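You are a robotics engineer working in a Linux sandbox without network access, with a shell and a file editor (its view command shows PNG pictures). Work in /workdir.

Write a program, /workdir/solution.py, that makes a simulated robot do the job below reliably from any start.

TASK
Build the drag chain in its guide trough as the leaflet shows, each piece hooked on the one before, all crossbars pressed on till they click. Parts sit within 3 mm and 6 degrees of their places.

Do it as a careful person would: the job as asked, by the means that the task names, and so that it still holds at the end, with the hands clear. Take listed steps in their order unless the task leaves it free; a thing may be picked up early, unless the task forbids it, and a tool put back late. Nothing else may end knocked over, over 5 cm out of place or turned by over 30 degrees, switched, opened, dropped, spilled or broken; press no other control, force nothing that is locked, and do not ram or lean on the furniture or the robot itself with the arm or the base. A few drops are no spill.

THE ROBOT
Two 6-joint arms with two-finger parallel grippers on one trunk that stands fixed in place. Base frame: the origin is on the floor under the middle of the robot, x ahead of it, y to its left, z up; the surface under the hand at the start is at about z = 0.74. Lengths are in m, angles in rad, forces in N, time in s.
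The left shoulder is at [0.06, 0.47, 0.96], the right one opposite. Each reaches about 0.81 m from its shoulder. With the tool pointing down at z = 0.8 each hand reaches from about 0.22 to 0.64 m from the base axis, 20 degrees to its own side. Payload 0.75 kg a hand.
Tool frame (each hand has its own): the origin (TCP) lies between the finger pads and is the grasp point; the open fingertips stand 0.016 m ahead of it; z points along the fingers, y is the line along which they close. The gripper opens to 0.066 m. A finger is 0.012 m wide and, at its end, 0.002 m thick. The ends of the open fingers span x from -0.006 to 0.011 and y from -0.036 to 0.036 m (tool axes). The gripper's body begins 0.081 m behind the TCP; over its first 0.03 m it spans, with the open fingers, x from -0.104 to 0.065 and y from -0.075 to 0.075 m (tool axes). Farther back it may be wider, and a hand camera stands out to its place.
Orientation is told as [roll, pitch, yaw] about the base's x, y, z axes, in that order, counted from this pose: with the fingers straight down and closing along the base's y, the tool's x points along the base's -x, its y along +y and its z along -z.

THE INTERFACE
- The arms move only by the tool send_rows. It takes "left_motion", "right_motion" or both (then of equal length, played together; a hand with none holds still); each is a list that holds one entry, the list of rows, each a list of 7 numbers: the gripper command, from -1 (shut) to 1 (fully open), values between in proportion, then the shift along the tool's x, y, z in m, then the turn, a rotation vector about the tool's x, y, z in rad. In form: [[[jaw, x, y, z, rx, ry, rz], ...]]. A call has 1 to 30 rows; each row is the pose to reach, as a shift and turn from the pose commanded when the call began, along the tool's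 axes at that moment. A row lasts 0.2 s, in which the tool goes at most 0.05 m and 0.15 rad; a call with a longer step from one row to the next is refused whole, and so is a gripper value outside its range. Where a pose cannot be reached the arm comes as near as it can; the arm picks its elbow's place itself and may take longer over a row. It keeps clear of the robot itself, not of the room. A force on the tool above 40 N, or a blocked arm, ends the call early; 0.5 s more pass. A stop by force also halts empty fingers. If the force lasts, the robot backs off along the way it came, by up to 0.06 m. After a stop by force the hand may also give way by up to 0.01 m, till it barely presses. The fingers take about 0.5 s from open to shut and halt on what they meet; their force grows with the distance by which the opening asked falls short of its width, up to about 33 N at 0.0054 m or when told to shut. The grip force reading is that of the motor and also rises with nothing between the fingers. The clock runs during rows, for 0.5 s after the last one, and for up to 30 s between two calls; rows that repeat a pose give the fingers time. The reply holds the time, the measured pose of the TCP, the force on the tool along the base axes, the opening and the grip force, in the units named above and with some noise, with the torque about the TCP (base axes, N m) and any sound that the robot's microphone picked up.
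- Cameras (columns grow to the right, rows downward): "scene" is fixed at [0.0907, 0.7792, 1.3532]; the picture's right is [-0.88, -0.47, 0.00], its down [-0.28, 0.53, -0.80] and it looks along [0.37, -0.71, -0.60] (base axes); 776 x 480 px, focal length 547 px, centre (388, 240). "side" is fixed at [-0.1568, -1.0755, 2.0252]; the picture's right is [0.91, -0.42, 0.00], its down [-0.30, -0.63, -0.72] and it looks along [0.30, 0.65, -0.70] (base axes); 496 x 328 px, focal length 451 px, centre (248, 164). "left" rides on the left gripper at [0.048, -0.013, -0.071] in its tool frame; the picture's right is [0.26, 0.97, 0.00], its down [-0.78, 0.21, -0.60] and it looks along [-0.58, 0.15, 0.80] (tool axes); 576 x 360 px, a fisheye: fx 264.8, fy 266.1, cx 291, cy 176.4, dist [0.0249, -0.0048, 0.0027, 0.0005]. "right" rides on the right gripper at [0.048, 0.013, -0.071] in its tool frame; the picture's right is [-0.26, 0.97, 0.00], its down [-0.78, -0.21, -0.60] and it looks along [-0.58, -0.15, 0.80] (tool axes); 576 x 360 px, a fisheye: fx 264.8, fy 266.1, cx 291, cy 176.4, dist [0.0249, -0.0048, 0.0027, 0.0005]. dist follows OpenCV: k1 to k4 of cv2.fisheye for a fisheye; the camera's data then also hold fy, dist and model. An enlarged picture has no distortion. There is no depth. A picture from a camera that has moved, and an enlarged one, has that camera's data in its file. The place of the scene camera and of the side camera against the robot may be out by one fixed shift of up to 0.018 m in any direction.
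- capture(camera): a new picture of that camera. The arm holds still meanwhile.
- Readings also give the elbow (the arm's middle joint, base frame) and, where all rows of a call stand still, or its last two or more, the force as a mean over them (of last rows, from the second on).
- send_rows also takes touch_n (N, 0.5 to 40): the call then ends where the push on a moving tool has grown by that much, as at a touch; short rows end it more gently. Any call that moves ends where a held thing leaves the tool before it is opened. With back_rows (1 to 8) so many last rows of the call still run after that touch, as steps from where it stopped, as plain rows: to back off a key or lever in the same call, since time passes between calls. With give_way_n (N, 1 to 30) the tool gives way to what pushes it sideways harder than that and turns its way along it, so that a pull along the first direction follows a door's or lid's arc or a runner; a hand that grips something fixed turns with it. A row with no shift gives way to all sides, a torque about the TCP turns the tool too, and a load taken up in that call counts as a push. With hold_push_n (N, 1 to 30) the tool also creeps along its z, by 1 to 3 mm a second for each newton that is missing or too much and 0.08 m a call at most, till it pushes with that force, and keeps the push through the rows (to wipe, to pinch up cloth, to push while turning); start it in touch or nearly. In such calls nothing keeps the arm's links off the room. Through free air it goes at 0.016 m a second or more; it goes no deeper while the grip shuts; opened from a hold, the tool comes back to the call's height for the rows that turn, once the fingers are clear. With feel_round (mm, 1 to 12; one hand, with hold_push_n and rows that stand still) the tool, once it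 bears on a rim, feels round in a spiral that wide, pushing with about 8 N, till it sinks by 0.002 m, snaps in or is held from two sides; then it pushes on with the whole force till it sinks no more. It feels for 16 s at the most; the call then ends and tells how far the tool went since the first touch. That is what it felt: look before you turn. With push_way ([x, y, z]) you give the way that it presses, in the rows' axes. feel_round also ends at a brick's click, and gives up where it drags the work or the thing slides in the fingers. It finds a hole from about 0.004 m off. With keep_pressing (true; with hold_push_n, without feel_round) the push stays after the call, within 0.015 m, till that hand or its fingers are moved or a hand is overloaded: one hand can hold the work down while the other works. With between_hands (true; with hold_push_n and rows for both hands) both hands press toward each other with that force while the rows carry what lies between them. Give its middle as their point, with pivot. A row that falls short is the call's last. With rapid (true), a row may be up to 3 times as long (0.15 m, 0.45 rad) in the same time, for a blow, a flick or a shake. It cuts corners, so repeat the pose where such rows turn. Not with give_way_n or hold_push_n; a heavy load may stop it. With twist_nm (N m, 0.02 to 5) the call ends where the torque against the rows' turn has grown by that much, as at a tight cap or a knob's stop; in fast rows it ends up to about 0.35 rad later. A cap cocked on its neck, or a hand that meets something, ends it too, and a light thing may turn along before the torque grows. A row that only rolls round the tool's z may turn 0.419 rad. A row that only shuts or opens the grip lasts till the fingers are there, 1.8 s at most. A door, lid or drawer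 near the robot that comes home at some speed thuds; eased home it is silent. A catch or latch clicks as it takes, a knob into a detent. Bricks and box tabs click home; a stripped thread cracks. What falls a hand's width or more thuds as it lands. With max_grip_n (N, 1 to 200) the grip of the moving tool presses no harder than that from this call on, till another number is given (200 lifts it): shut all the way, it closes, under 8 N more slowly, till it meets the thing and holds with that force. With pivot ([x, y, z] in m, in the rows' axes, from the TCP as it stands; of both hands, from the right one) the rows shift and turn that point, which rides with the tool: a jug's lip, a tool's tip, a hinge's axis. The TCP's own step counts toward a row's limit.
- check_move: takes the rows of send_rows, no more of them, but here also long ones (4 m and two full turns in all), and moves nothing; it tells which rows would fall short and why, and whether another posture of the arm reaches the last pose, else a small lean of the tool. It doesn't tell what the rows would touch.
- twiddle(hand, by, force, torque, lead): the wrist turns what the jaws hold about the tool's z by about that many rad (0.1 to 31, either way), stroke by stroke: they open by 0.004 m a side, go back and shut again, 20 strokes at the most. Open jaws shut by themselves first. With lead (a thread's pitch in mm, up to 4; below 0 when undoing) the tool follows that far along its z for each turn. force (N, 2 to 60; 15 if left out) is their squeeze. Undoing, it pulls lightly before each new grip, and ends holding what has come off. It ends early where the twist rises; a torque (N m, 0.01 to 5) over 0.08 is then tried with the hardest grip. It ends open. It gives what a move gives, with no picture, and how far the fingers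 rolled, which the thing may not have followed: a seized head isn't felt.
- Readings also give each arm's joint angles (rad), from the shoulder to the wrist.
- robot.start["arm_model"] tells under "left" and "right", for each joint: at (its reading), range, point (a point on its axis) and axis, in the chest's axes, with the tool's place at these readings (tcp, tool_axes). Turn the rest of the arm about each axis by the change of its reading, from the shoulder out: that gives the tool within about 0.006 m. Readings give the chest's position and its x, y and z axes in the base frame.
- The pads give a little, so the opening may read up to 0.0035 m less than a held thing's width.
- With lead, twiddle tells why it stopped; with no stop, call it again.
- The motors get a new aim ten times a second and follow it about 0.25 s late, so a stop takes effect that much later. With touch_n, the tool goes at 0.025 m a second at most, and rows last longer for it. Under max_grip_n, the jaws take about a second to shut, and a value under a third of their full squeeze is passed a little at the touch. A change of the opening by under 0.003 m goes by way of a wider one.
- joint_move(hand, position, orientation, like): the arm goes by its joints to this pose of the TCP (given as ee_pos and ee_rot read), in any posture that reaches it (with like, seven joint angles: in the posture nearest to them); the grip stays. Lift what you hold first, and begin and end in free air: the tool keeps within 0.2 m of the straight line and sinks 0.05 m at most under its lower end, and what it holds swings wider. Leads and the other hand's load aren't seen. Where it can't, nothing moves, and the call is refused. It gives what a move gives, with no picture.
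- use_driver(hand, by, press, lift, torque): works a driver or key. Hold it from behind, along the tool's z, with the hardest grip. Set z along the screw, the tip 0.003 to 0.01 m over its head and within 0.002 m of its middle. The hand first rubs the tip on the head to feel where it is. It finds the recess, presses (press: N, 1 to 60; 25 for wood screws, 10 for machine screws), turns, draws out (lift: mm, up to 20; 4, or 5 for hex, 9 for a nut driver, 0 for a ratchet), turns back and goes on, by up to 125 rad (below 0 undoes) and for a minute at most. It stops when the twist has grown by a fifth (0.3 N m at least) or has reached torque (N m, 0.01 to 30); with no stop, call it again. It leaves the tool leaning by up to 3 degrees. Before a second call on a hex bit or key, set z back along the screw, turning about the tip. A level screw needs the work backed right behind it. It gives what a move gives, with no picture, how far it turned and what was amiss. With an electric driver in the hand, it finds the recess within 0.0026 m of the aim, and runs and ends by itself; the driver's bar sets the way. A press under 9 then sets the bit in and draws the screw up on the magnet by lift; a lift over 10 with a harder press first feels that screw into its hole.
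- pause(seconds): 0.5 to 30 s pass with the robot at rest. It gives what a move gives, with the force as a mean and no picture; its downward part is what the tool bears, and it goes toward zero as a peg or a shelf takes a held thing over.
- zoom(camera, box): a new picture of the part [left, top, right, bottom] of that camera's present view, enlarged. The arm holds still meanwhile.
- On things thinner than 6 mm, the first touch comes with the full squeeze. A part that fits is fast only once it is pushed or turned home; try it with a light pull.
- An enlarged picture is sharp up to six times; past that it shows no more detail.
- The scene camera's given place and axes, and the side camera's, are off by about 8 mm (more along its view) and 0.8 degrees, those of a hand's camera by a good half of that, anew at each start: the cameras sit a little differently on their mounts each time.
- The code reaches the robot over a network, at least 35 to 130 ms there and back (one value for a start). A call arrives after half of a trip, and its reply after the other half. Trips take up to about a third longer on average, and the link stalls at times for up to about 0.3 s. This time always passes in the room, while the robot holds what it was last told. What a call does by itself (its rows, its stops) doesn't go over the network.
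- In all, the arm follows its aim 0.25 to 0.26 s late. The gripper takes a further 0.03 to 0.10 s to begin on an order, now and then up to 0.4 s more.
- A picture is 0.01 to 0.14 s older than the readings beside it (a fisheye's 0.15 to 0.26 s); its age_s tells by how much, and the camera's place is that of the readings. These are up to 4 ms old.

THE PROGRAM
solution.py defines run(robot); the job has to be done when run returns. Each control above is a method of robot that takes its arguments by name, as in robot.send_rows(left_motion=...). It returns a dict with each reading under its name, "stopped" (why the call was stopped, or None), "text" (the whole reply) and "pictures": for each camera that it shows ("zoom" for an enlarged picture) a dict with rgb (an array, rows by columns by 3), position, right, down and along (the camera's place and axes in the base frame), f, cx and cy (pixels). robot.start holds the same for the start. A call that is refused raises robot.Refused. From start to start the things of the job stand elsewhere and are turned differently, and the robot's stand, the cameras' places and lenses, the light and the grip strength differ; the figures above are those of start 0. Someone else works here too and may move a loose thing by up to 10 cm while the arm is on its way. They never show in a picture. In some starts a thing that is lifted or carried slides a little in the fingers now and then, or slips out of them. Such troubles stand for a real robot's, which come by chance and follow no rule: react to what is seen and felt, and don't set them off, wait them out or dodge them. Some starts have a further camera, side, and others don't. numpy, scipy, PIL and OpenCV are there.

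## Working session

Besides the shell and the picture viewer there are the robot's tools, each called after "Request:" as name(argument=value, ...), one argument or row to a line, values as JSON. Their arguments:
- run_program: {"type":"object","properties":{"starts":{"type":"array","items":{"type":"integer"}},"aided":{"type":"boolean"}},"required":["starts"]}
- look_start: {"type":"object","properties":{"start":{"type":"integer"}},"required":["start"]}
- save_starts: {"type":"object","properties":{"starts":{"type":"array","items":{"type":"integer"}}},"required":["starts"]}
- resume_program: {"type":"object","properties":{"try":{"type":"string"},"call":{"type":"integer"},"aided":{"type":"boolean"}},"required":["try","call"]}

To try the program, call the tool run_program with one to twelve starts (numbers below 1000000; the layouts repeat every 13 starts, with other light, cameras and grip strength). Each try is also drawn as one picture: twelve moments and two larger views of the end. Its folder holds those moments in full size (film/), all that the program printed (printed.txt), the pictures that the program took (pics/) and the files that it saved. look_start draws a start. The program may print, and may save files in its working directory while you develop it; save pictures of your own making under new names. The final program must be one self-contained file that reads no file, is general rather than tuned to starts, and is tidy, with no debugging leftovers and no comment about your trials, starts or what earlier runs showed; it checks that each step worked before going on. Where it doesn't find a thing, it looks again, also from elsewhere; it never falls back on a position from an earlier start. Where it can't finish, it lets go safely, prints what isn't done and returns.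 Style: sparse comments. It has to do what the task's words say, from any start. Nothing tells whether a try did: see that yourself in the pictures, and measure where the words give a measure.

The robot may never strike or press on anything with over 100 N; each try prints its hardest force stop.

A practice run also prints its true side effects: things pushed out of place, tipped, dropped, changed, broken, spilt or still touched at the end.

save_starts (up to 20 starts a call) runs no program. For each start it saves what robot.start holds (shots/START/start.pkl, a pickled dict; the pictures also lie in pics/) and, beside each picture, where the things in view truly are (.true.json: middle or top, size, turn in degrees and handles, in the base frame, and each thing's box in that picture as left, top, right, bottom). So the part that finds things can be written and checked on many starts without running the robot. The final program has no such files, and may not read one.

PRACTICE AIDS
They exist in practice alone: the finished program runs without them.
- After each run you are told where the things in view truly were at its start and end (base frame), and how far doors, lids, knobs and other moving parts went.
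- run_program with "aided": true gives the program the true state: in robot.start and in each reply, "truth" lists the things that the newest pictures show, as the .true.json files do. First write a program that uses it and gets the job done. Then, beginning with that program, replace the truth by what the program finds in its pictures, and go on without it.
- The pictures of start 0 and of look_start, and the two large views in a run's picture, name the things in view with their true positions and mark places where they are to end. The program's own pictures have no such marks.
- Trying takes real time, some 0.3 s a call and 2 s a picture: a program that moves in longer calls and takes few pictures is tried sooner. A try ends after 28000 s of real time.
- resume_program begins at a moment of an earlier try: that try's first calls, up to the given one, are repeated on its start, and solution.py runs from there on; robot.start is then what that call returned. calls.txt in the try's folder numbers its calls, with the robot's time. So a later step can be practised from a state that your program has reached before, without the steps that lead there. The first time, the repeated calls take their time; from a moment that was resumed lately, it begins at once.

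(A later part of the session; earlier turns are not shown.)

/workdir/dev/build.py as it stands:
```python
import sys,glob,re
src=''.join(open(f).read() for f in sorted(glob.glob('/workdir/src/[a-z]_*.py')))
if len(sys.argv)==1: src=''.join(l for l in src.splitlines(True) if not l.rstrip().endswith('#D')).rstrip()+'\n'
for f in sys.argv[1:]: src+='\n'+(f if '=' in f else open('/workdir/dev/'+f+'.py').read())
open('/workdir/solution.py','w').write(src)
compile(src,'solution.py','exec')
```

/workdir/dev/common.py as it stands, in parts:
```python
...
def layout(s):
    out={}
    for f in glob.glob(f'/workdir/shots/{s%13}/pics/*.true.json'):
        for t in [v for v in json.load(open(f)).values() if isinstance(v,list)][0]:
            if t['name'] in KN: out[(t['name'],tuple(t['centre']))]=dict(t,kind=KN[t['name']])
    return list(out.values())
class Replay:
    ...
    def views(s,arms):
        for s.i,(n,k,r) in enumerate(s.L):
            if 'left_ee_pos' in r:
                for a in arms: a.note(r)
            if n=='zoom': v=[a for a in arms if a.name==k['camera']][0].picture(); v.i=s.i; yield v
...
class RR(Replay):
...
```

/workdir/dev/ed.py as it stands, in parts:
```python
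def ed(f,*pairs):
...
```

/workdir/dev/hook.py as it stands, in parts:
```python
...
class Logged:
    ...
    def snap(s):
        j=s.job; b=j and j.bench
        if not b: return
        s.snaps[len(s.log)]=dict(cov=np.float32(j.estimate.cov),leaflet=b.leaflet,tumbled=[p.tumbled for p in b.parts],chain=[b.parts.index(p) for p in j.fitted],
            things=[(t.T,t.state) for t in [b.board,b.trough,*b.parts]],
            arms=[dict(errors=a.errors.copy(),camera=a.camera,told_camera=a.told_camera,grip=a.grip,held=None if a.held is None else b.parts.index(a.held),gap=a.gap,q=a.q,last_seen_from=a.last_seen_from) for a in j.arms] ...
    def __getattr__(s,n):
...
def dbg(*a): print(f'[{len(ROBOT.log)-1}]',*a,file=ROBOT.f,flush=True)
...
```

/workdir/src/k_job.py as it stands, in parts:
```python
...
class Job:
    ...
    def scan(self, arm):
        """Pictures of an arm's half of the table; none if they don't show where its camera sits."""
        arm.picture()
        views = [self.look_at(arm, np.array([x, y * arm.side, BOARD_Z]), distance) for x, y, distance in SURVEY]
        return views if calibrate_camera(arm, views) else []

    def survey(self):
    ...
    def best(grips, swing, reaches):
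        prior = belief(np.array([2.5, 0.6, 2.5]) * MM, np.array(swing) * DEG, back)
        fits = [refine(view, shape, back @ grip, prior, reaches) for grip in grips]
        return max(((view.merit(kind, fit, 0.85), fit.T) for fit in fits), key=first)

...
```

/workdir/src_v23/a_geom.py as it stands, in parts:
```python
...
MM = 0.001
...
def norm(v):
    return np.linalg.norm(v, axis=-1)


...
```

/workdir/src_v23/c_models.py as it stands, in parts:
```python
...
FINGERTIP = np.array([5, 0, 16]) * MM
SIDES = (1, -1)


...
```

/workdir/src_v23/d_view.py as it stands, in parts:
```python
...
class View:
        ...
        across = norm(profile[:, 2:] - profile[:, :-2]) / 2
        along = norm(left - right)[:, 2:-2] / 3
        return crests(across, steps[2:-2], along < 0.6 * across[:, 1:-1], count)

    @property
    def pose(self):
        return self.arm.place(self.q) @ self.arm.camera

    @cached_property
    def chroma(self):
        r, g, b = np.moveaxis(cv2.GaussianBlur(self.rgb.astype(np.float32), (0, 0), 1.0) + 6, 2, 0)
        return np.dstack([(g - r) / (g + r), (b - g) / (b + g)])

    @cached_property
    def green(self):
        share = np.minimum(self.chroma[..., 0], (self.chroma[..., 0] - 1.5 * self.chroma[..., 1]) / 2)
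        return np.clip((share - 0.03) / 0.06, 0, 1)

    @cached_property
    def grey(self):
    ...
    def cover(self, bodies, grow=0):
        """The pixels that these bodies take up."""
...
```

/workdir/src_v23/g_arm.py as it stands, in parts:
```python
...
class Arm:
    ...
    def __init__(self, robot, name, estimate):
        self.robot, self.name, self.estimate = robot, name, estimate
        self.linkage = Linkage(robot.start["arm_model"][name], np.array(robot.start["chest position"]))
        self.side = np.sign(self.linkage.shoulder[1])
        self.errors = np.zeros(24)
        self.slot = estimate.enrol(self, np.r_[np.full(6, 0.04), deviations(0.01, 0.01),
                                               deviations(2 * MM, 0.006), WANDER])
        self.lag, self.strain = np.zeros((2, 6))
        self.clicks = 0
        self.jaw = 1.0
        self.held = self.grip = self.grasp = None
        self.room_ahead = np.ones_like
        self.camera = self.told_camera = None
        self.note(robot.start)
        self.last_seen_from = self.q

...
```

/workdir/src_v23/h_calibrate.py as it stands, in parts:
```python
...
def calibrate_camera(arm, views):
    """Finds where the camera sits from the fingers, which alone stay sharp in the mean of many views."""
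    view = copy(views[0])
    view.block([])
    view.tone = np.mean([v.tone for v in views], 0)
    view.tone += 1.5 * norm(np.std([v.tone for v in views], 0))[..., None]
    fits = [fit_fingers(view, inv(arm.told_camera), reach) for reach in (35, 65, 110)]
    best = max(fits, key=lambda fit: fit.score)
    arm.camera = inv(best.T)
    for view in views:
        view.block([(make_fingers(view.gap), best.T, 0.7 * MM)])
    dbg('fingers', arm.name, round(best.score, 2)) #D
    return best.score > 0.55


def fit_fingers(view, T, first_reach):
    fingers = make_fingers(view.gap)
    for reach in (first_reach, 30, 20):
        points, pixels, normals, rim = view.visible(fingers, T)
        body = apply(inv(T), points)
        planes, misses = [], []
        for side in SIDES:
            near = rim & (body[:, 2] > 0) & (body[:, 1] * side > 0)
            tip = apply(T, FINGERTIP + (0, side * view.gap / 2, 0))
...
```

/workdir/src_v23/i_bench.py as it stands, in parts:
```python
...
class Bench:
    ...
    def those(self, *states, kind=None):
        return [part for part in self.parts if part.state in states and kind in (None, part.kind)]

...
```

```bash
cd /workdir && python3 - <<'E'
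exec(open('/workdir/dev/ed.py').read())
ed('d_view.py','''    @cached_property
    def chroma(self):
        r, g, b = np.moveaxis(cv2.GaussianBlur(self.rgb.astype(np.float32), (0, 0), 1.0) + 6, 2, 0)
''','''    def softened(self, gains=1):
        return cv2.GaussianBlur(np.minimum(self.rgb * np.float32(gains), 255), (0, 0), 1.0) + 6

    @cached_property
    def chroma(self):
        r, g, b = np.moveaxis(self.softened(self.arm.colour_gains), 2, 0)
''')
ed('g_arm.py','''        self.camera = self.told_camera = None
''','''        self.camera = self.told_camera = None
        self.colour_gains = np.ones(3)
''')
ed('h_calibrate.py','''    dbg('fingers', arm.name, round(best.score, 2)) #D
    return best.score > 0.55

''','''    dbg('fingers', arm.name, round(best.score, 2)) #D
    return best.score > 0.55


def white_balance(views):
    """Gains that undo the colour cast of the camera and the light, judged by the grey fingers."""
    fingers = views[0].cover(views[0].blockers, -12)
    pixels = np.vstack([view.softened()[fingers][::10] for view in views])
    cast = np.median(pixels / pixels[:, 1:2], 0) / FINGER_TINT
    return cast.max() / cast

''')
ed('c_models.py','''SIDES = (1, -1)
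''','''FINGER_TINT = (1.0, 1.0, 0.98)
SIDES = (1, -1)
''')
ed('k_job.py','''        return views if calibrate_camera(arm, views) else []
''','''        if not calibrate_camera(arm, views):
            return []
        arm.colour_gains = white_balance(views)
        dbg('gains', 100 * arm.colour_gains) #D
        return views
''')
s=open('/workdir/dev/hook.py').read().replace('camera=a.camera,','camera=a.camera,colour_gains=a.colour_gains,'); open('/workdir/dev/hook.py','w').write(s)
E
cat > dev/t_wb.py <<'E'
exec(open('/workdir/dev/common.py').read())
cv2.setNumThreads(1)
if sys.argv[1]=='off': white_balance=lambda views: np.ones(3)
for a in sys.argv[2:]:
    r=RR(a); j=Job(r); ok=j.survey(); b=j.bench
    truth=[t for t in layout(int(a.split('_')[1])) if t['kind']!='trough']
    bad=[(p.kind,np.round(p.middle/MM)) for p in b.those('loose') if min(norm(p.middle-t['centre']) for t in truth if t['kind']==p.kind)>0.02]
    print(sys.argv[1],a,ok,'lost',[p.kind for p in b.those('lost')],'bad',bad,'merit',np.round(np.sort([p.found for p in b.those('loose')])[[0,1,6]],2),*[a.colour_gains for a in j.arms if sys.argv[1]=='on'],flush=True)
E
S="29_604211 23_175 25_183 25_185 26_200 26_195 25_182 25_186 26_184 26_191 25_187 29_213"
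export OMP_NUM_THREADS=1 OPENBLAS_NUM_THREADS=1; (timeout 570 python3 dev/t_wb.py on $S > /tmp/on.txt 2>&1 &  timeout 570 python3 dev/t_wb.py off $S > /tmp/off.txt 2>&1; wait); cut -c1-150 /tmp/off.txt /tmp/on.txt
```

```text
off 29_604211 True lost ['link', 'link', 'link', 'bar'] bad [] merit [0.5  0.58 0.66]
off 23_175 True lost [] bad [] merit [0.53 0.53 0.68]
off 25_183 True lost [] bad [] merit [0.55 0.55 0.64]
off 25_185 True lost [] bad [] merit [0.56 0.57 0.67]
off 26_200 True lost [] bad [] merit [0.49 0.53 0.64]
off 26_195 True lost [] bad [] merit [0.51 0.53 0.66]
off 25_182 True lost [] bad [] merit [0.57 0.61 0.69]
off 25_186 True lost [] bad [] merit [0.48 0.51 0.62]
off 26_184 True lost [] bad [] merit [0.53 0.56 0.65]
off 26_191 True lost [] bad [] merit [0.49 0.53 0.62]
off 25_187 True lost [] bad [] merit [0.56 0.58 0.66]
off 29_213 True lost [] bad [] merit [0.55 0.59 0.65]
on 29_604211 True lost ['bar'] bad [] merit [0.5  0.51 0.65] [1.   1.01 1.05] [1.   1.14 1.23]
on 23_175 True lost [] bad [] merit [0.6  0.62 0.68] [1.   1.1  1.16] [1.  1.1 1.2]
on 25_183 True lost [] bad [] merit [0.55 0.56 0.64] [1.   1.12 1.2 ] [1.   1.08 1.11]
on 25_185 True lost [] bad [] merit [0.55 0.57 0.67] [1.19 1.09 1.  ] [1.15 1.08 1.  ]
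on 26_200 True lost [] bad [] merit [0.49 0.52 0.65] [1.1 1.  1. ] [1.   1.   1.01]
on 26_195 True lost [] bad [] merit [0.51 0.53 0.66] [1.   1.01 1.01] [1.   1.03 1.04]
on 25_182 True lost [] bad [] merit [0.54 0.57 0.65] [1.   1.05 1.1 ] [1.   1.1  1.16]
on 25_186 True lost [] bad [] merit [0.48 0.52 0.63] [1.   1.03 1.03] [1.   1.01 1.  ]
on 26_184 True lost [] bad [] merit [0.63 0.63 0.66] [1.03 1.03 1.  ] [1.   1.06 1.08]
on 26_191 True lost [] bad [] merit [0.53 0.53 0.61] [1.   1.04 1.07] [1.   1.07 1.11]
on 25_187 True lost [] bad [] merit [0.54 0.61 0.66] [1.   1.04 1.09] [1.   1.08 1.14]
on 29_213 True lost [] bad [] merit [0.55 0.59 0.66] [1.   1.02 1.05] [1.   1.05 1.09]
```

Request:
save_starts(
  starts=[3000,3001,3002,3003,3004,3005,3006,3007,3008,3009,3010,3011,3012,3013,3014,3015,3016,3017,3018,3019],
)

```text
shots/3000: start.pkl, pics/000_scene.true.json, pics/000_right.true.json, pics/000_left.true.json, pics/000_side.true.json
shots/3001: start.pkl, pics/000_scene.true.json, pics/000_right.true.json, pics/000_left.true.json, pics/000_side.true.json
shots/3002: start.pkl, pics/000_scene.true.json, pics/000_right.true.json, pics/000_left.true.json, pics/000_side.true.json
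shots/3003: start.pkl, pics/000_scene.true.json, pics/000_right.true.json, pics/000_left.true.json, pics/000_side.true.json
shots/3004: start.pkl, pics/000_scene.true.json, pics/000_right.true.json, pics/000_left.true.json, pics/000_side.true.json
shots/3005: start.pkl, pics/000_scene.true.json, pics/000_right.true.json, pics/000_left.true.json, pics/000_side.true.json
shots/3006: start.pkl, pics/000_scene.true.json, pics/000_right.true.json, pics/000_left.true.json, pics/000_side.true.json
shots/3007: start.pkl, pics/000_scene.true.json, pics/000_right.true.json, pics/000_left.true.json, pics/000_side.true.json
shots/3008: start.pkl, pics/000_scene.true.json, pics/000_right.true.json, pics/000_left.true.json, pics/000_side.true.json
shots/3009: start.pkl, pics/000_scene.true.json, pics/000_right.true.json, pics/000_left.true.json, pics/000_side.true.json
shots/3010: start.pkl, pics/000_scene.true.json, pics/000_right.true.json, pics/000_left.true.json, pics/000_side.true.json
shots/3011: start.pkl, pics/000_scene.true.json, pics/000_right.true.json, pics/000_left.true.json, pics/000_side.true.json
shots/3012: start.pkl, pics/000_scene.true.json, pics/000_right.true.json, pics/000_left.true.json, pics/000_side.true.json
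shots/3013: start.pkl, pics/000_scene.true.json, pics/000_right.true.json, pics/000_left.true.json, pics/000_side.true.json
shots/3014: start.pkl, pics/000_scene.true.json, pics/000_right.true.json, pics/000_left.true.json, pics/000_side.true.json
shots/3015: start.pkl, pics/000_scene.true.json, pics/000_right.true.json, pics/000_left.true.json, pics/000_side.true.json
shots/3016: start.pkl, pics/000_scene.true.json, pics/000_right.true.json, pics/000_left.true.json, pics/000_side.true.json
shots/3017: start.pkl, pics/000_scene.true.json, pics/000_right.true.json, pics/000_left.true.json, pics/000_side.true.json
shots/3018: start.pkl, pics/000_scene.true.json, pics/000_right.true.json, pics/000_left.true.json, pics/000_side.true.json
shots/3019: start.pkl, pics/000_scene.true.json, pics/000_right.true.json, pics/000_left.true.json, pics/000_side.true.json
```

Request:
save_starts(
  starts=[3020,3021,3022,3023,3024,3025,3026,3027,3028,3029,3030,3031,3032,3033,3034,3035,3036,3037,3038,3039],
)

```text
shots/3020: start.pkl, pics/000_scene.true.json, pics/000_right.true.json, pics/000_left.true.json, pics/000_side.true.json
shots/3021: start.pkl, pics/000_scene.true.json, pics/000_right.true.json, pics/000_left.true.json, pics/000_side.true.json
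shots/3022: start.pkl, pics/000_scene.true.json, pics/000_right.true.json, pics/000_left.true.json, pics/000_side.true.json
shots/3023: start.pkl, pics/000_scene.true.json, pics/000_right.true.json, pics/000_left.true.json, pics/000_side.true.json
shots/3024: start.pkl, pics/000_scene.true.json, pics/000_right.true.json, pics/000_left.true.json, pics/000_side.true.json
shots/3025: start.pkl, pics/000_scene.true.json, pics/000_right.true.json, pics/000_left.true.json, pics/000_side.true.json
shots/3026: start.pkl, pics/000_scene.true.json, pics/000_right.true.json, pics/000_left.true.json, pics/000_side.true.json
shots/3027: start.pkl, pics/000_scene.true.json, pics/000_right.true.json, pics/000_left.true.json, pics/000_side.true.json
shots/3028: start.pkl, pics/000_scene.true.json, pics/000_right.true.json, pics/000_left.true.json, pics/000_side.true.json
shots/3029: start.pkl, pics/000_scene.true.json, pics/000_right.true.json, pics/000_left.true.json, pics/000_side.true.json
shots/3030: start.pkl, pics/000_scene.true.json, pics/000_right.true.json, pics/000_left.true.json, pics/000_side.true.json
shots/3031: start.pkl, pics/000_scene.true.json, pics/000_right.true.json, pics/000_left.true.json, pics/000_side.true.json
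shots/3032: start.pkl, pics/000_scene.true.json, pics/000_right.true.json, pics/000_left.true.json, pics/000_side.true.json
shots/3033: start.pkl, pics/000_scene.true.json, pics/000_right.true.json, pics/000_left.true.json, pics/000_side.true.json
shots/3034: start.pkl, pics/000_scene.true.json, pics/000_right.true.json, pics/000_left.true.json, pics/000_side.true.json
shots/3035: start.pkl, pics/000_scene.true.json, pics/000_right.true.json, pics/000_left.true.json, pics/000_side.true.json
shots/3036: start.pkl, pics/000_scene.true.json, pics/000_right.true.json, pics/000_left.true.json, pics/000_side.true.json
shots/3037: start.pkl, pics/000_scene.true.json, pics/000_right.true.json, pics/000_left.true.json, pics/000_side.true.json
shots/3038: start.pkl, pics/000_scene.true.json, pics/000_right.true.json, pics/000_left.true.json, pics/000_side.true.json
shots/3039: start.pkl, pics/000_scene.true.json, pics/000_right.true.json, pics/000_left.true.json, pics/000_side.true.json
```

Request:
save_starts(
  starts=[3040,3041,3042,3043,3044,3045,3046,3047,3048,3049,3050,3051,3052,3053,3054,3055,3056,3057,3058,3059],
)

```text
shots/3040: start.pkl, pics/000_scene.true.json, pics/000_right.true.json, pics/000_left.true.json, pics/000_side.true.json
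shots/3041: start.pkl, pics/000_scene.true.json, pics/000_right.true.json, pics/000_left.true.json, pics/000_side.true.json
shots/3042: start.pkl, pics/000_scene.true.json, pics/000_right.true.json, pics/000_left.true.json, pics/000_side.true.json
shots/3043: start.pkl, pics/000_scene.true.json, pics/000_right.true.json, pics/000_left.true.json, pics/000_side.true.json
shots/3044: start.pkl, pics/000_scene.true.json, pics/000_right.true.json, pics/000_left.true.json, pics/000_side.true.json
shots/3045: start.pkl, pics/000_scene.true.json, pics/000_right.true.json, pics/000_left.true.json, pics/000_side.true.json
shots/3046: start.pkl, pics/000_scene.true.json, pics/000_right.true.json, pics/000_left.true.json, pics/000_side.true.json
shots/3047: start.pkl, pics/000_scene.true.json, pics/000_right.true.json, pics/000_left.true.json, pics/000_side.true.json
shots/3048: start.pkl, pics/000_scene.true.json, pics/000_right.true.json, pics/000_left.true.json, pics/000_side.true.json
shots/3049: start.pkl, pics/000_scene.true.json, pics/000_right.true.json, pics/000_left.true.json, pics/000_side.true.json
shots/3050: start.pkl, pics/000_scene.true.json, pics/000_right.true.json, pics/000_left.true.json, pics/000_side.true.json
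shots/3051: start.pkl, pics/000_scene.true.json, pics/000_right.true.json, pics/000_left.true.json, pics/000_side.true.json
shots/3052: start.pkl, pics/000_scene.true.json, pics/000_right.true.json, pics/000_left.true.json, pics/000_side.true.json
shots/3053: start.pkl, pics/000_scene.true.json, pics/000_right.true.json, pics/000_left.true.json, pics/000_side.true.json
shots/3054: start.pkl, pics/000_scene.true.json, pics/000_right.true.json, pics/000_left.true.json, pics/000_side.true.json
shots/3055: start.pkl, pics/000_scene.true.json, pics/000_right.true.json, pics/000_left.true.json, pics/000_side.true.json
shots/3056: start.pkl, pics/000_scene.true.json, pics/000_right.true.json, pics/000_left.true.json, pics/000_side.true.json
shots/3057: start.pkl, pics/000_scene.true.json, pics/000_right.true.json, pics/000_left.true.json, pics/000_side.true.json
shots/3058: start.pkl, pics/000_scene.true.json, pics/000_right.true.json, pics/000_left.true.json, pics/000_side.true.json
shots/3059: start.pkl, pics/000_scene.true.json, pics/000_right.true.json, pics/000_left.true.json, pics/000_side.true.json
```

Request:
save_starts(
  starts=[3060,3061,3062,3063,3064,3065,3066,3067,3068,3069,3070,3071,3072,3073,3074,3075,3076,3077,3078,3079],
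)

```text
shots/3060: start.pkl, pics/000_scene.true.json, pics/000_right.true.json, pics/000_left.true.json, pics/000_side.true.json
shots/3061: start.pkl, pics/000_scene.true.json, pics/000_right.true.json, pics/000_left.true.json, pics/000_side.true.json
shots/3062: start.pkl, pics/000_scene.true.json, pics/000_right.true.json, pics/000_left.true.json, pics/000_side.true.json
shots/3063: start.pkl, pics/000_scene.true.json, pics/000_right.true.json, pics/000_left.true.json, pics/000_side.true.json
shots/3064: start.pkl, pics/000_scene.true.json, pics/000_right.true.json, pics/000_left.true.json, pics/000_side.true.json
shots/3065: start.pkl, pics/000_scene.true.json, pics/000_right.true.json, pics/000_left.true.json, pics/000_side.true.json
shots/3066: start.pkl, pics/000_scene.true.json, pics/000_right.true.json, pics/000_left.true.json, pics/000_side.true.json
shots/3067: start.pkl, pics/000_scene.true.json, pics/000_right.true.json, pics/000_left.true.json, pics/000_side.true.json
shots/3068: start.pkl, pics/000_scene.true.json, pics/000_right.true.json, pics/000_left.true.json, pics/000_side.true.json
shots/3069: start.pkl, pics/000_scene.true.json, pics/000_right.true.json, pics/000_left.true.json, pics/000_side.true.json
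shots/3070: start.pkl, pics/000_scene.true.json, pics/000_right.true.json, pics/000_left.true.json, pics/000_side.true.json
shots/3071: start.pkl, pics/000_scene.true.json, pics/000_right.true.json, pics/000_left.true.json, pics/000_side.true.json
shots/3072: start.pkl, pics/000_scene.true.json, pics/000_right.true.json, pics/000_left.true.json, pics/000_side.true.json
shots/3073: start.pkl, pics/000_scene.true.json, pics/000_right.true.json, pics/000_left.true.json, pics/000_side.true.json
shots/3074: start.pkl, pics/000_scene.true.json, pics/000_right.true.json, pics/000_left.true.json, pics/000_side.true.json
shots/3075: start.pkl, pics/000_scene.true.json, pics/000_right.true.json, pics/000_left.true.json, pics/000_side.true.json
shots/3076: start.pkl, pics/000_scene.true.json, pics/000_right.true.json, pics/000_left.true.json, pics/000_side.true.json
shots/3077: start.pkl, pics/000_scene.true.json, pics/000_right.true.json, pics/000_left.true.json, pics/000_side.true.json
shots/3078: start.pkl, pics/000_scene.true.json, pics/000_right.true.json, pics/000_left.true.json, pics/000_side.true.json
shots/3079: start.pkl, pics/000_scene.true.json, pics/000_right.true.json, pics/000_left.true.json, pics/000_side.true.json
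```

Request:
save_starts(
  starts=[3080,3081,3082,3083,3084,3085,3086,3087,3088,3089,3090,3091,3092,3093,3094,3095,3096,3097,3098,604211],
)

```text
shots/3080: start.pkl, pics/000_scene.true.json, pics/000_right.true.json, pics/000_left.true.json, pics/000_side.true.json
shots/3081: start.pkl, pics/000_scene.true.json, pics/000_right.true.json, pics/000_left.true.json, pics/000_side.true.json
shots/3082: start.pkl, pics/000_scene.true.json, pics/000_right.true.json, pics/000_left.true.json, pics/000_side.true.json
shots/3083: start.pkl, pics/000_scene.true.json, pics/000_right.true.json, pics/000_left.true.json, pics/000_side.true.json
shots/3084: start.pkl, pics/000_scene.true.json, pics/000_right.true.json, pics/000_left.true.json, pics/000_side.true.json
shots/3085: start.pkl, pics/000_scene.true.json, pics/000_right.true.json, pics/000_left.true.json, pics/000_side.true.json
shots/3086: start.pkl, pics/000_scene.true.json, pics/000_right.true.json, pics/000_left.true.json, pics/000_side.true.json
shots/3087: start.pkl, pics/000_scene.true.json, pics/000_right.true.json, pics/000_left.true.json, pics/000_side.true.json
shots/3088: start.pkl, pics/000_scene.true.json, pics/000_right.true.json, pics/000_left.true.json, pics/000_side.true.json
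shots/3089: start.pkl, pics/000_scene.true.json, pics/000_right.true.json, pics/000_left.true.json, pics/000_side.true.json
shots/3090: start.pkl, pics/000_scene.true.json, pics/000_right.true.json, pics/000_left.true.json, pics/000_side.true.json
shots/3091: start.pkl, pics/000_scene.true.json, pics/000_right.true.json, pics/000_left.true.json, pics/000_side.true.json
shots/3092: start.pkl, pics/000_scene.true.json, pics/000_right.true.json, pics/000_left.true.json, pics/000_side.true.json
shots/3093: start.pkl, pics/000_scene.true.json, pics/000_right.true.json, pics/000_left.true.json, pics/000_side.true.json
shots/3094: start.pkl, pics/000_scene.true.json, pics/000_right.true.json, pics/000_left.true.json, pics/000_side.true.json
shots/3095: start.pkl, pics/000_scene.true.json, pics/000_right.true.json, pics/000_left.true.json, pics/000_side.true.json
shots/3096: start.pkl, pics/000_scene.true.json, pics/000_right.true.json, pics/000_left.true.json, pics/000_side.true.json
shots/3097: start.pkl, pics/000_scene.true.json, pics/000_right.true.json, pics/000_left.true.json, pics/000_side.true.json
shots/3098: start.pkl, pics/000_scene.true.json, pics/000_right.true.json, pics/000_left.true.json, pics/000_side.true.json
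shots/604211: start.pkl, pics/000_scene.true.json, pics/000_right.true.json, pics/000_left.true.json, pics/000_side.true.json
```

```bash
cd /workdir && cat > dev/t_screen.py <<'E'
import glob,pickle,numpy as np,cv2
np.set_printoptions(precision=3,suppress=True,linewidth=150)
ds=[d for d in sorted(glob.glob('/workdir/shots/*')) if int(d.split('/')[-1])>=3000]
R=[];N=[]
for cam in ('left','right'):
    I=[pickle.load(open(d+'/start.pkl','rb'))['pictures'][cam]['rgb'] for d in ds]
    G=np.array([cv2.GaussianBlur(np.float32(i).mean(2),(0,0),1) for i in I])
    m=cv2.erode(np.uint8((np.percentile(G,97,0)<110)&(np.median(G,0)>15)),np.ones((7,7)))>0
    for d,i,g in zip(ds,I,G):
        f=np.float32(i); s=cv2.GaussianBlur(f,(0,0),1.5)+6; r,gg,b=np.moveaxis(s,2,0); c=(gg-r)/(gg+r); bl=(b-gg)/(b+gg)
        c0,b0=np.median(c[m]),np.median(bl[m]); green=cv2.erode(np.uint8((c-c0>.08)&(bl-b0<-.03)),np.ones((7,7)))>0
        y=f.mean(2); grain=1.48*np.median(np.abs(y-g)[green]) if green.any() else np.nan
        e=lambda a: np.percentile(np.hypot(cv2.Sobel(a,-1,1,0),cv2.Sobel(a,-1,0,1))[40:-40,120:-120],99)
        R.append([c0,b0,np.median(g[green]) if green.any() else np.nan,np.median(g[m]),grain,e(y)/e(cv2.GaussianBlur(y,(0,0),2))]); N.append(d.split('/')[-1]+cam[0])
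R=np.array(R)
for k,n in enumerate(['cyan','blue','board','finger','grain','sharp']):
    o=[i for i in np.argsort(R[:,k]) if np.isfinite(R[i,k])]
    print(n,round(np.nanmedian(R[:,k]),3),'low',*[f'{N[i]}={R[i,k]:.3g}' for i in o[:4]],'high',*[f'{N[i]}={R[i,k]:.3g}' for i in o[-4:]])
E
python3 dev/t_screen.py; cp -r src src_v24; python3 dev/build.py hook
```

```text
cyan -0.007 low 604211r=-0.0614 3091l=-0.0592 3019r=-0.0528 3029l=-0.0487 high 3032r=0.035 3045l=0.0378 3064r=0.0474 3086l=0.0909
blue -0.007 low 604211r=-0.047 3091l=-0.0439 3036r=-0.0419 3019r=-0.0414 high 3079r=0.0322 3050r=0.0416 3034r=0.0485 3086l=0.0761
board 124.827 low 3065r=67.6 3074r=72.8 3008r=74.8 3062l=75.7 high 604211l=204 3096r=209 3075l=209 3075r=211
finger 36.972 low 3065r=18.1 3062l=18.7 3048r=19.4 3048l=19.4 high 3000l=57.2 3075r=61.5 3051r=62 3039l=70.7
grain 0.688 low 3009r=0.581 3008r=0.587 3087r=0.588 3065r=0.592 high 3085l=0.862 3057r=0.87 3017r=0.884 3096r=0.964
sharp 2.207 low 3089l=1.66 3006l=1.67 3004l=1.73 3033r=1.74 high 3062l=2.74 3027r=2.74 3047r=2.76 3080r=2.77
```

```bash
cd /workdir; ls; wc -l solution.py; grep -c '#D' solution.py; df -h /workdir | tail -1; free -g | head -2; ls runs | tail -3
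```

```text
dev
pics
runs
shots
solution.py
src
src_v14
src_v17
src_v18
src_v19
src_v20
src_v21
src_v22
src_v23
src_v24
start0
2166 solution.py
37
/dev/vda        252G   11G   71G  14% /
               total        used        free      shared  buff/cache   available
Mem:               3           0           3           0           0           3
028_start918273
029_start213
029_start604211
```

Request:
run_program(
  starts=[604211,3086,3091,3065,3075,3089],
)

```text
start 604211: the program ran to its end; ended at 1136 s after 719 calls; force stops 0; side effects: none; picture: runs/035_start604211/film.png
truly, at the start (base frame, m): blue anchor bracket middle [0.591, 0.21, 0.767], turned -173.0 degrees; orange end bracket middle [0.633, 0.0, 0.765], turned 85.0 degrees; loose chain link middle [0.582, 0.313, 0.767], turned -11.0 degrees; loose chain link middle [0.386, 0.234, 0.767], turned 8.0 degrees; loose chain link middle [0.543, 0.436, 0.765], turned -60.0 degrees; loose chain link middle [0.381, -0.233, 0.767], turned 64.0 degrees; loose chain link middle [0.583, -0.163, 0.767], turned -81.0 degrees; loose chain link middle [0.48, -0.366, 0.764], turned 90.0 degrees; white crossbar middle [0.627, 0.136, 0.755], turned -68.0 degrees; white crossbar middle [0.318, 0.341, 0.76], turned -162.0 degrees; white crossbar middle [0.396, -0.091, 0.76], turned 129.0 degrees; white crossbar middle [0.381, -0.026, 0.76], turned -87.0 degrees; white crossbar middle [0.315, -0.374, 0.747], turned 74.0 degrees; white crossbar middle [0.315, -0.231, 0.757], turned -163.0 degrees; guide trough middle [0.482, 0.035, 0.76], turned -90.0 degrees; chain kit board middle [0.47, 0.035, 0.745], turned -90.0 degrees
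truly, at the end (base frame, m): blue anchor bracket middle [0.481, 0.208, 0.773], turned -90.0 degrees; orange end bracket middle [0.481, -0.144, 0.773], turned -90.0 degrees; loose chain link middle [0.481, 0.056, 0.773], turned -90.0 degrees; loose chain link middle [0.481, 0.156, 0.773], turned -90.0 degrees; loose chain link middle [0.481, 0.106, 0.773], turned -90.0 degrees; loose chain link middle [0.481, -0.043, 0.773], turned -90.0 degrees; loose chain link middle [0.481, -0.094, 0.773], turned -90.0 degrees; loose chain link middle [0.481, 0.006, 0.773], turned -90.0 degrees; white crossbar middle [0.481, -0.094, 0.782], turned -89.0 degrees; white crossbar middle [0.481, 0.156, 0.782], turned 90.0 degrees; white crossbar middle [0.481, 0.056, 0.782], turned -89.0 degrees; white crossbar middle [0.481, 0.106, 0.782], turned -89.0 degrees; white crossbar middle [0.481, -0.043, 0.782], turned -89.0 degrees; white crossbar middle [0.481, 0.007, 0.782], turned -89.0 degrees; green wiping cloth middle [0.458, 0.618, 0.759], its own corners [[0.433, 0.687, 0.741], [0.37, 0.607, 0.759], [0.408, 0.58, 0.759], [0.521, 0.7, 0.741]], 28% lying open; short black tube middle [0.589, -0.58, 0.802], turned -90.0 degrees
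The chain is built and every crossbar has clicked.

start 3086: the program ran to its end; ended at 1380 s after 840 calls; force stops 0; side effects: none; picture: runs/035_start3086/film.png
truly, at the start (base frame, m): blue anchor bracket middle [0.324, -0.076, 0.767], turned 1.0 degrees; orange end bracket middle [0.6, -0.112, 0.767], turned -77.0 degrees; loose chain link middle [0.336, 0.201, 0.767], turned 6.0 degrees; loose chain link middle [0.335, 0.313, 0.767], turned -14.0 degrees; loose chain link middle [0.627, 0.263, 0.767], turned -140.0 degrees; loose chain link middle [0.341, -0.316, 0.767], turned -169.0 degrees; loose chain link middle [0.348, -0.426, 0.767], turned -145.0 degrees; loose chain link middle [0.55, -0.478, 0.762], turned -54.0 degrees; white crossbar middle [0.302, -0.216, 0.75], turned 17.0 degrees; white crossbar middle [0.516, 0.244, 0.76], turned -168.0 degrees; white crossbar middle [0.402, -0.138, 0.76], turned 4.0 degrees; white crossbar middle [0.296, 0.089, 0.75], turned -174.0 degrees; white crossbar middle [0.602, -0.206, 0.76], turned -118.0 degrees; white crossbar middle [0.447, -0.472, 0.747], turned -89.0 degrees; guide trough middle [0.482, -0.065, 0.76], turned -90.0 degrees; chain kit board middle [0.47, -0.065, 0.745], turned -90.0 degrees
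truly, at the end (base frame, m): blue anchor bracket middle [0.481, 0.109, 0.773], turned -90.0 degrees; orange end bracket middle [0.481, -0.241, 0.773], turned -90.0 degrees; loose chain link middle [0.481, 0.058, 0.773], turned -90.0 degrees; loose chain link middle [0.482, -0.142, 0.773], turned -90.0 degrees; loose chain link middle [0.481, -0.192, 0.773], turned -90.0 degrees; loose chain link middle [0.482, -0.042, 0.773], turned -90.0 degrees; loose chain link middle [0.482, -0.092, 0.773], turned -90.0 degrees; loose chain link middle [0.482, 0.008, 0.773], turned -90.0 degrees; white crossbar middle [0.482, -0.042, 0.782], turned 90.0 degrees; white crossbar middle [0.482, -0.142, 0.782], turned 90.0 degrees; white crossbar middle [0.482, 0.008, 0.782], turned -90.0 degrees; white crossbar middle [0.481, 0.058, 0.782], turned 90.0 degrees; white crossbar middle [0.482, -0.092, 0.782], turned -90.0 degrees; white crossbar middle [0.481, -0.192, 0.782], turned -90.0 degrees; green wiping cloth middle [0.458, 0.518, 0.759], its own corners [[0.433, 0.587, 0.741], [0.37, 0.507, 0.759], [0.408, 0.48, 0.759], [0.521, 0.6, 0.741]], 28% lying open; short black tube middle [0.589, -0.68, 0.802], turned -90.0 degrees
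The chain is built and every crossbar has clicked.

start 3091: the program ran to its end; ended at 1190 s after 757 calls; force stops 0; side effects: none; picture: runs/035_start3091/film.png
truly, at the start (base frame, m): blue anchor bracket middle [0.591, 0.21, 0.767], turned -173.0 degrees; orange end bracket middle [0.633, 0.0, 0.765], turned 85.0 degrees; loose chain link middle [0.582, 0.313, 0.767], turned -11.0 degrees; loose chain link middle [0.386, 0.234, 0.767], turned 8.0 degrees; loose chain link middle [0.543, 0.436, 0.765], turned -60.0 degrees; loose chain link middle [0.381, -0.233, 0.767], turned 64.0 degrees; loose chain link middle [0.583, -0.163, 0.767], turned -81.0 degrees; loose chain link middle [0.48, -0.366, 0.764], turned 90.0 degrees; white crossbar middle [0.627, 0.136, 0.755], turned -68.0 degrees; white crossbar middle [0.318, 0.341, 0.76], turned -162.0 degrees; white crossbar middle [0.396, -0.091, 0.76], turned 129.0 degrees; white crossbar middle [0.381, -0.026, 0.76], turned -87.0 degrees; white crossbar middle [0.315, -0.374, 0.747], turned 74.0 degrees; white crossbar middle [0.315, -0.231, 0.757], turned -163.0 degrees; chain kit board middle [0.47, 0.035, 0.745], turned -90.0 degrees; guide trough middle [0.482, 0.035, 0.76], turned -90.0 degrees
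truly, at the end (base frame, m): blue anchor bracket middle [0.481, 0.208, 0.773], turned -90.0 degrees; orange end bracket middle [0.481, -0.143, 0.773], turned -90.0 degrees; loose chain link middle [0.481, 0.058, 0.773], turned -90.0 degrees; loose chain link middle [0.481, 0.157, 0.773], turned -90.0 degrees; loose chain link middle [0.481, 0.107, 0.773], turned -90.0 degrees; loose chain link middle [0.481, -0.043, 0.773], turned -90.0 degrees; loose chain link middle [0.481, -0.093, 0.773], turned -90.0 degrees; loose chain link middle [0.481, 0.007, 0.773], turned -90.0 degrees; white crossbar middle [0.481, -0.093, 0.782], turned 90.0 degrees; white crossbar middle [0.481, 0.157, 0.782], turned 90.0 degrees; white crossbar middle [0.481, 0.058, 0.782], turned -90.0 degrees; white crossbar middle [0.481, 0.107, 0.782], turned -90.0 degrees; white crossbar middle [0.481, -0.043, 0.782], turned -90.0 degrees; white crossbar middle [0.481, 0.007, 0.782], turned -90.0 degrees; green wiping cloth middle [0.458, 0.618, 0.759], its own corners [[0.433, 0.687, 0.741], [0.37, 0.607, 0.759], [0.408, 0.58, 0.759], [0.521, 0.7, 0.741]], 28% lying open; short black tube middle [0.589, -0.58, 0.802], turned -90.0 degrees
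The chain is built and every crossbar has clicked.

start 3065: the program ran to its end; ended at 1191 s after 810 calls; force stops 0; side effects: none; picture: runs/035_start3065/film.png
truly, at the start (base frame, m): blue anchor bracket middle [0.591, 0.21, 0.767], turned -173.0 degrees; orange end bracket middle [0.633, 0.0, 0.765], turned 85.0 degrees; loose chain link middle [0.582, 0.313, 0.767], turned -11.0 degrees; loose chain link middle [0.386, 0.234, 0.767], turned 8.0 degrees; loose chain link middle [0.543, 0.436, 0.765], turned -60.0 degrees; loose chain link middle [0.381, -0.233, 0.767], turned 64.0 degrees; loose chain link middle [0.583, -0.163, 0.767], turned -81.0 degrees; loose chain link middle [0.48, -0.366, 0.764], turned 90.0 degrees; white crossbar middle [0.627, 0.136, 0.755], turned -68.0 degrees; white crossbar middle [0.318, 0.341, 0.76], turned -162.0 degrees; white crossbar middle [0.396, -0.091, 0.76], turned 129.0 degrees; white crossbar middle [0.381, -0.026, 0.76], turned -87.0 degrees; white crossbar middle [0.315, -0.374, 0.747], turned 74.0 degrees; white crossbar middle [0.315, -0.231, 0.757], turned -163.0 degrees; guide trough middle [0.482, 0.035, 0.76], turned -90.0 degrees; chain kit board middle [0.47, 0.035, 0.745], turned -90.0 degrees
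truly, at the end (base frame, m): blue anchor bracket middle [0.482, 0.207, 0.773], turned -90.0 degrees; orange end bracket middle [0.481, -0.145, 0.773], turned -90.0 degrees; loose chain link middle [0.481, 0.055, 0.773], turned -90.0 degrees; loose chain link middle [0.481, 0.155, 0.773], turned -90.0 degrees; loose chain link middle [0.481, 0.105, 0.773], turned -90.0 degrees; loose chain link middle [0.481, -0.045, 0.773], turned -90.0 degrees; loose chain link middle [0.481, -0.094, 0.773], turned -90.0 degrees; loose chain link middle [0.481, 0.005, 0.773], turned -90.0 degrees; white crossbar middle [0.481, -0.045, 0.782], turned -90.0 degrees; white crossbar middle [0.481, 0.105, 0.782], turned -90.0 degrees; white crossbar middle [0.481, 0.055, 0.782], turned -90.0 degrees; white crossbar middle [0.481, 0.155, 0.782], turned -90.0 degrees; white crossbar middle [0.481, 0.005, 0.782], turned 90.0 degrees; white crossbar middle [0.481, -0.094, 0.782], turned 90.0 degrees; green wiping cloth middle [0.458, 0.618, 0.759], its own corners [[0.433, 0.687, 0.741], [0.37, 0.607, 0.759], [0.408, 0.58, 0.759], [0.521, 0.7, 0.741]], 28% lying open; short black tube middle [0.589, -0.58, 0.802], turned -90.0 degrees
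The chain is built and every crossbar has clicked.

start 3075: the program ran to its end; ended at 850 s after 577 calls; force stops 0; side effects: none; picture: runs/035_start3075/film.png
truly, at the start (base frame, m): blue anchor bracket middle [0.591, 0.23, 0.767], turned -113.0 degrees; orange end bracket middle [0.595, -0.016, 0.767], turned -134.0 degrees; loose chain link middle [0.377, 0.431, 0.766], turned 119.0 degrees; loose chain link middle [0.464, 0.393, 0.767], turned -90.0 degrees; loose chain link middle [0.546, 0.43, 0.766], turned 75.0 degrees; loose chain link middle [0.334, -0.255, 0.767], turned 44.0 degrees; loose chain link middle [0.451, -0.363, 0.765], turned -103.0 degrees; loose chain link middle [0.599, -0.369, 0.764], turned -6.0 degrees; white crossbar middle [0.346, -0.034, 0.76], turned -100.0 degrees; white crossbar middle [0.32, 0.103, 0.755], turned -80.0 degrees; white crossbar middle [0.367, 0.233, 0.76], turned -15.0 degrees; white crossbar middle [0.419, -0.153, 0.76], turned -19.0 degrees; white crossbar middle [0.599, -0.161, 0.76], turned -136.0 degrees; white crossbar middle [0.321, 0.215, 0.76], turned -3.0 degrees; guide trough middle [0.482, 0.035, 0.76], turned -90.0 degrees; chain kit board middle [0.47, 0.035, 0.745], turned -90.0 degrees
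truly, at the end (base frame, m): blue anchor bracket middle [0.482, 0.208, 0.773], turned -90.0 degrees; orange end bracket middle [0.481, -0.144, 0.773], turned -90.0 degrees; loose chain link middle [0.482, 0.156, 0.773], turned -90.0 degrees; loose chain link middle [0.481, 0.055, 0.773], turned -90.0 degrees; loose chain link middle [0.482, 0.106, 0.773], turned -90.0 degrees; loose chain link middle [0.481, 0.005, 0.773], turned -90.0 degrees; loose chain link middle [0.481, -0.044, 0.773], turned -90.0 degrees; loose chain link middle [0.481, -0.094, 0.773], turned -90.0 degrees; white crossbar middle [0.481, 0.005, 0.782], turned -90.0 degrees; white crossbar middle [0.481, 0.055, 0.782], turned 90.0 degrees; white crossbar middle [0.482, 0.156, 0.782], turned 90.0 degrees; white crossbar middle [0.481, -0.044, 0.782], turned -91.0 degrees; white crossbar middle [0.481, -0.094, 0.782], turned -90.0 degrees; white crossbar middle [0.482, 0.106, 0.782], turned 90.0 degrees; green wiping cloth middle [0.458, 0.618, 0.759], its own corners [[0.433, 0.687, 0.741], [0.37, 0.607, 0.759], [0.408, 0.58, 0.759], [0.521, 0.7, 0.741]], 28% lying open; short black tube middle [0.589, -0.58, 0.802], turned -90.0 degrees
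The chain is built and every crossbar has clicked.

start 3089: the program ran to its end; ended at 1666 s after 1077 calls; force stops 0; side effects: none; picture: runs/035_start3089/film.png
truly, at the start (base frame, m): blue anchor bracket middle [0.328, 0.158, 0.767], turned 96.0 degrees; orange end bracket middle [0.611, -0.174, 0.767], turned 77.0 degrees; loose chain link middle [0.596, 0.126, 0.767], turned -19.0 degrees; loose chain link middle [0.58, -0.022, 0.767], turned -32.0 degrees; loose chain link middle [0.639, 0.24, 0.764], turned -163.0 degrees; loose chain link middle [0.363, -0.444, 0.767], turned -78.0 degrees; loose chain link middle [0.521, -0.449, 0.767], turned 156.0 degrees; loose chain link middle [0.656, -0.371, 0.76], turned -23.0 degrees; white crossbar middle [0.395, 0.33, 0.755], turned -67.0 degrees; white crossbar middle [0.537, 0.225, 0.76], turned -165.0 degrees; white crossbar middle [0.4, 0.116, 0.76], turned 0.0 degrees; white crossbar middle [0.402, -0.232, 0.76], turned -115.0 degrees; white crossbar middle [0.492, -0.349, 0.76], turned -161.0 degrees; white crossbar middle [0.355, -0.289, 0.76], turned -116.0 degrees; guide trough middle [0.482, -0.065, 0.76], turned -90.0 degrees; chain kit board middle [0.47, -0.065, 0.745], turned -90.0 degrees
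truly, at the end (base frame, m): blue anchor bracket middle [0.486, 0.108, 0.773], turned -90.0 degrees; orange end bracket middle [0.486, -0.243, 0.773], turned -90.0 degrees; loose chain link middle [0.486, 0.007, 0.773], turned -90.0 degrees; loose chain link middle [0.486, 0.057, 0.773], turned -90.0 degrees; loose chain link middle [0.486, -0.193, 0.773], turned -90.0 degrees; loose chain link middle [0.486, -0.044, 0.773], turned -90.0 degrees; loose chain link middle [0.486, -0.093, 0.773], turned -90.0 degrees; loose chain link middle [0.486, -0.143, 0.773], turned -90.0 degrees; white crossbar middle [0.486, 0.057, 0.782], turned -90.0 degrees; white crossbar middle [0.5, -0.193, 0.778], turned 90.0 degrees; white crossbar middle [0.486, 0.007, 0.782], turned 90.0 degrees; white crossbar middle [0.486, -0.093, 0.782], turned 90.0 degrees; white crossbar middle [0.486, -0.043, 0.782], turned 91.0 degrees; white crossbar middle [0.486, -0.143, 0.782], turned 90.0 degrees; green wiping cloth middle [0.458, 0.518, 0.759], its own corners [[0.432, 0.587, 0.741], [0.37, 0.507, 0.759], [0.408, 0.48, 0.759], [0.52, 0.601, 0.741]], 28% lying open; short black tube middle [0.589, -0.68, 0.802], turned -90.0 degrees
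Not done: 1 of the crossbars did not click
```

```bash
cd /workdir; python3 dev/odd.py 35 2>&1 | cut -c1-220 | tail -60; cat dev/n.sh
```

```text
3065 moves23 0.83 0.9 0.72 33:refit 33:LOST-bar 95:LOST-bar 95:SEARCH 199:refit 233:LOST-link 233:doubt-link1 233:doubt-link1 230link:FAILED 277:slid(2,-3,0°) 339:trough 339:doubt-link1 339:doubt-anchor1 400:slid(-2,-2,-
3075 moves15 0.89 0.87 0.67 33:refit 33:refit 403:PRESS 428:slid(1,-4,-2°) 487:refit 524:refit 524:doubt-link1 524:refit S2.6 S1.4 cpu408
3086 moves23 0.85 0.91 0.65 33:refit 68:LOST-bar 105:SEARCH 108:refit 108:stirs5x3 261:DROP SEARCH*16 307:RUMMAGE 309:RUMMAGE 309:refit 248link:FAILED 558:LOST-bar 556bar:FAILED 631:LOST-bar SEARCH*5 629bar:FAILED S-1.8 
3089 moves21 0.9 0.92 0.67 33:refit 48:LOST-link 54:LOST-bar 54:SEARCH 58:SEARCH 63:LOST-bar 93:LOST-bar 100:LOST-bar 100:LOST-bar SEARCH*3 161:stirs3x1 206:slid(-10,17,-27°) 310:refit 335:LOST-bar 445:slid(-0,-6,-11°) 4
3091 moves22 0.87 0.9 0.72 33:LOST-bar 33:refit 45:DROP 46:SEARCH 33anchor:FAILED 51:LOST-bar 96:SEARCH 98:stirs5x2 235:refit 508:refit 504bar:FAILED 530:LOST-bar 530:SEARCH 601:refit 603:refit 636:refit S3.0 726:refit S
604211 moves20 0.89 0.91 0.73 SEARCH*3 207:refit 234:LOST-bar 267:SEARCH 281:slid(1,-3,-0°) 359:HEARD-pop 361:PRESS 386:slid(-2,-6,-12°) 502:slid(-1,-8,-16°) 607:refit S3.1 S1.7 S1.3 cpu409
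#!/bin/bash
# n.sh run start from to [exclude]
awk -v a=$3 -v b=$4 '{i=substr($1,2)+0} i>=a&&i<=b' /workdir/runs/$(printf %03d $1)_start$2/notes.txt | grep -vE "${5:- trough }" | sed 's/  */ /g' | cut -c1-170
```

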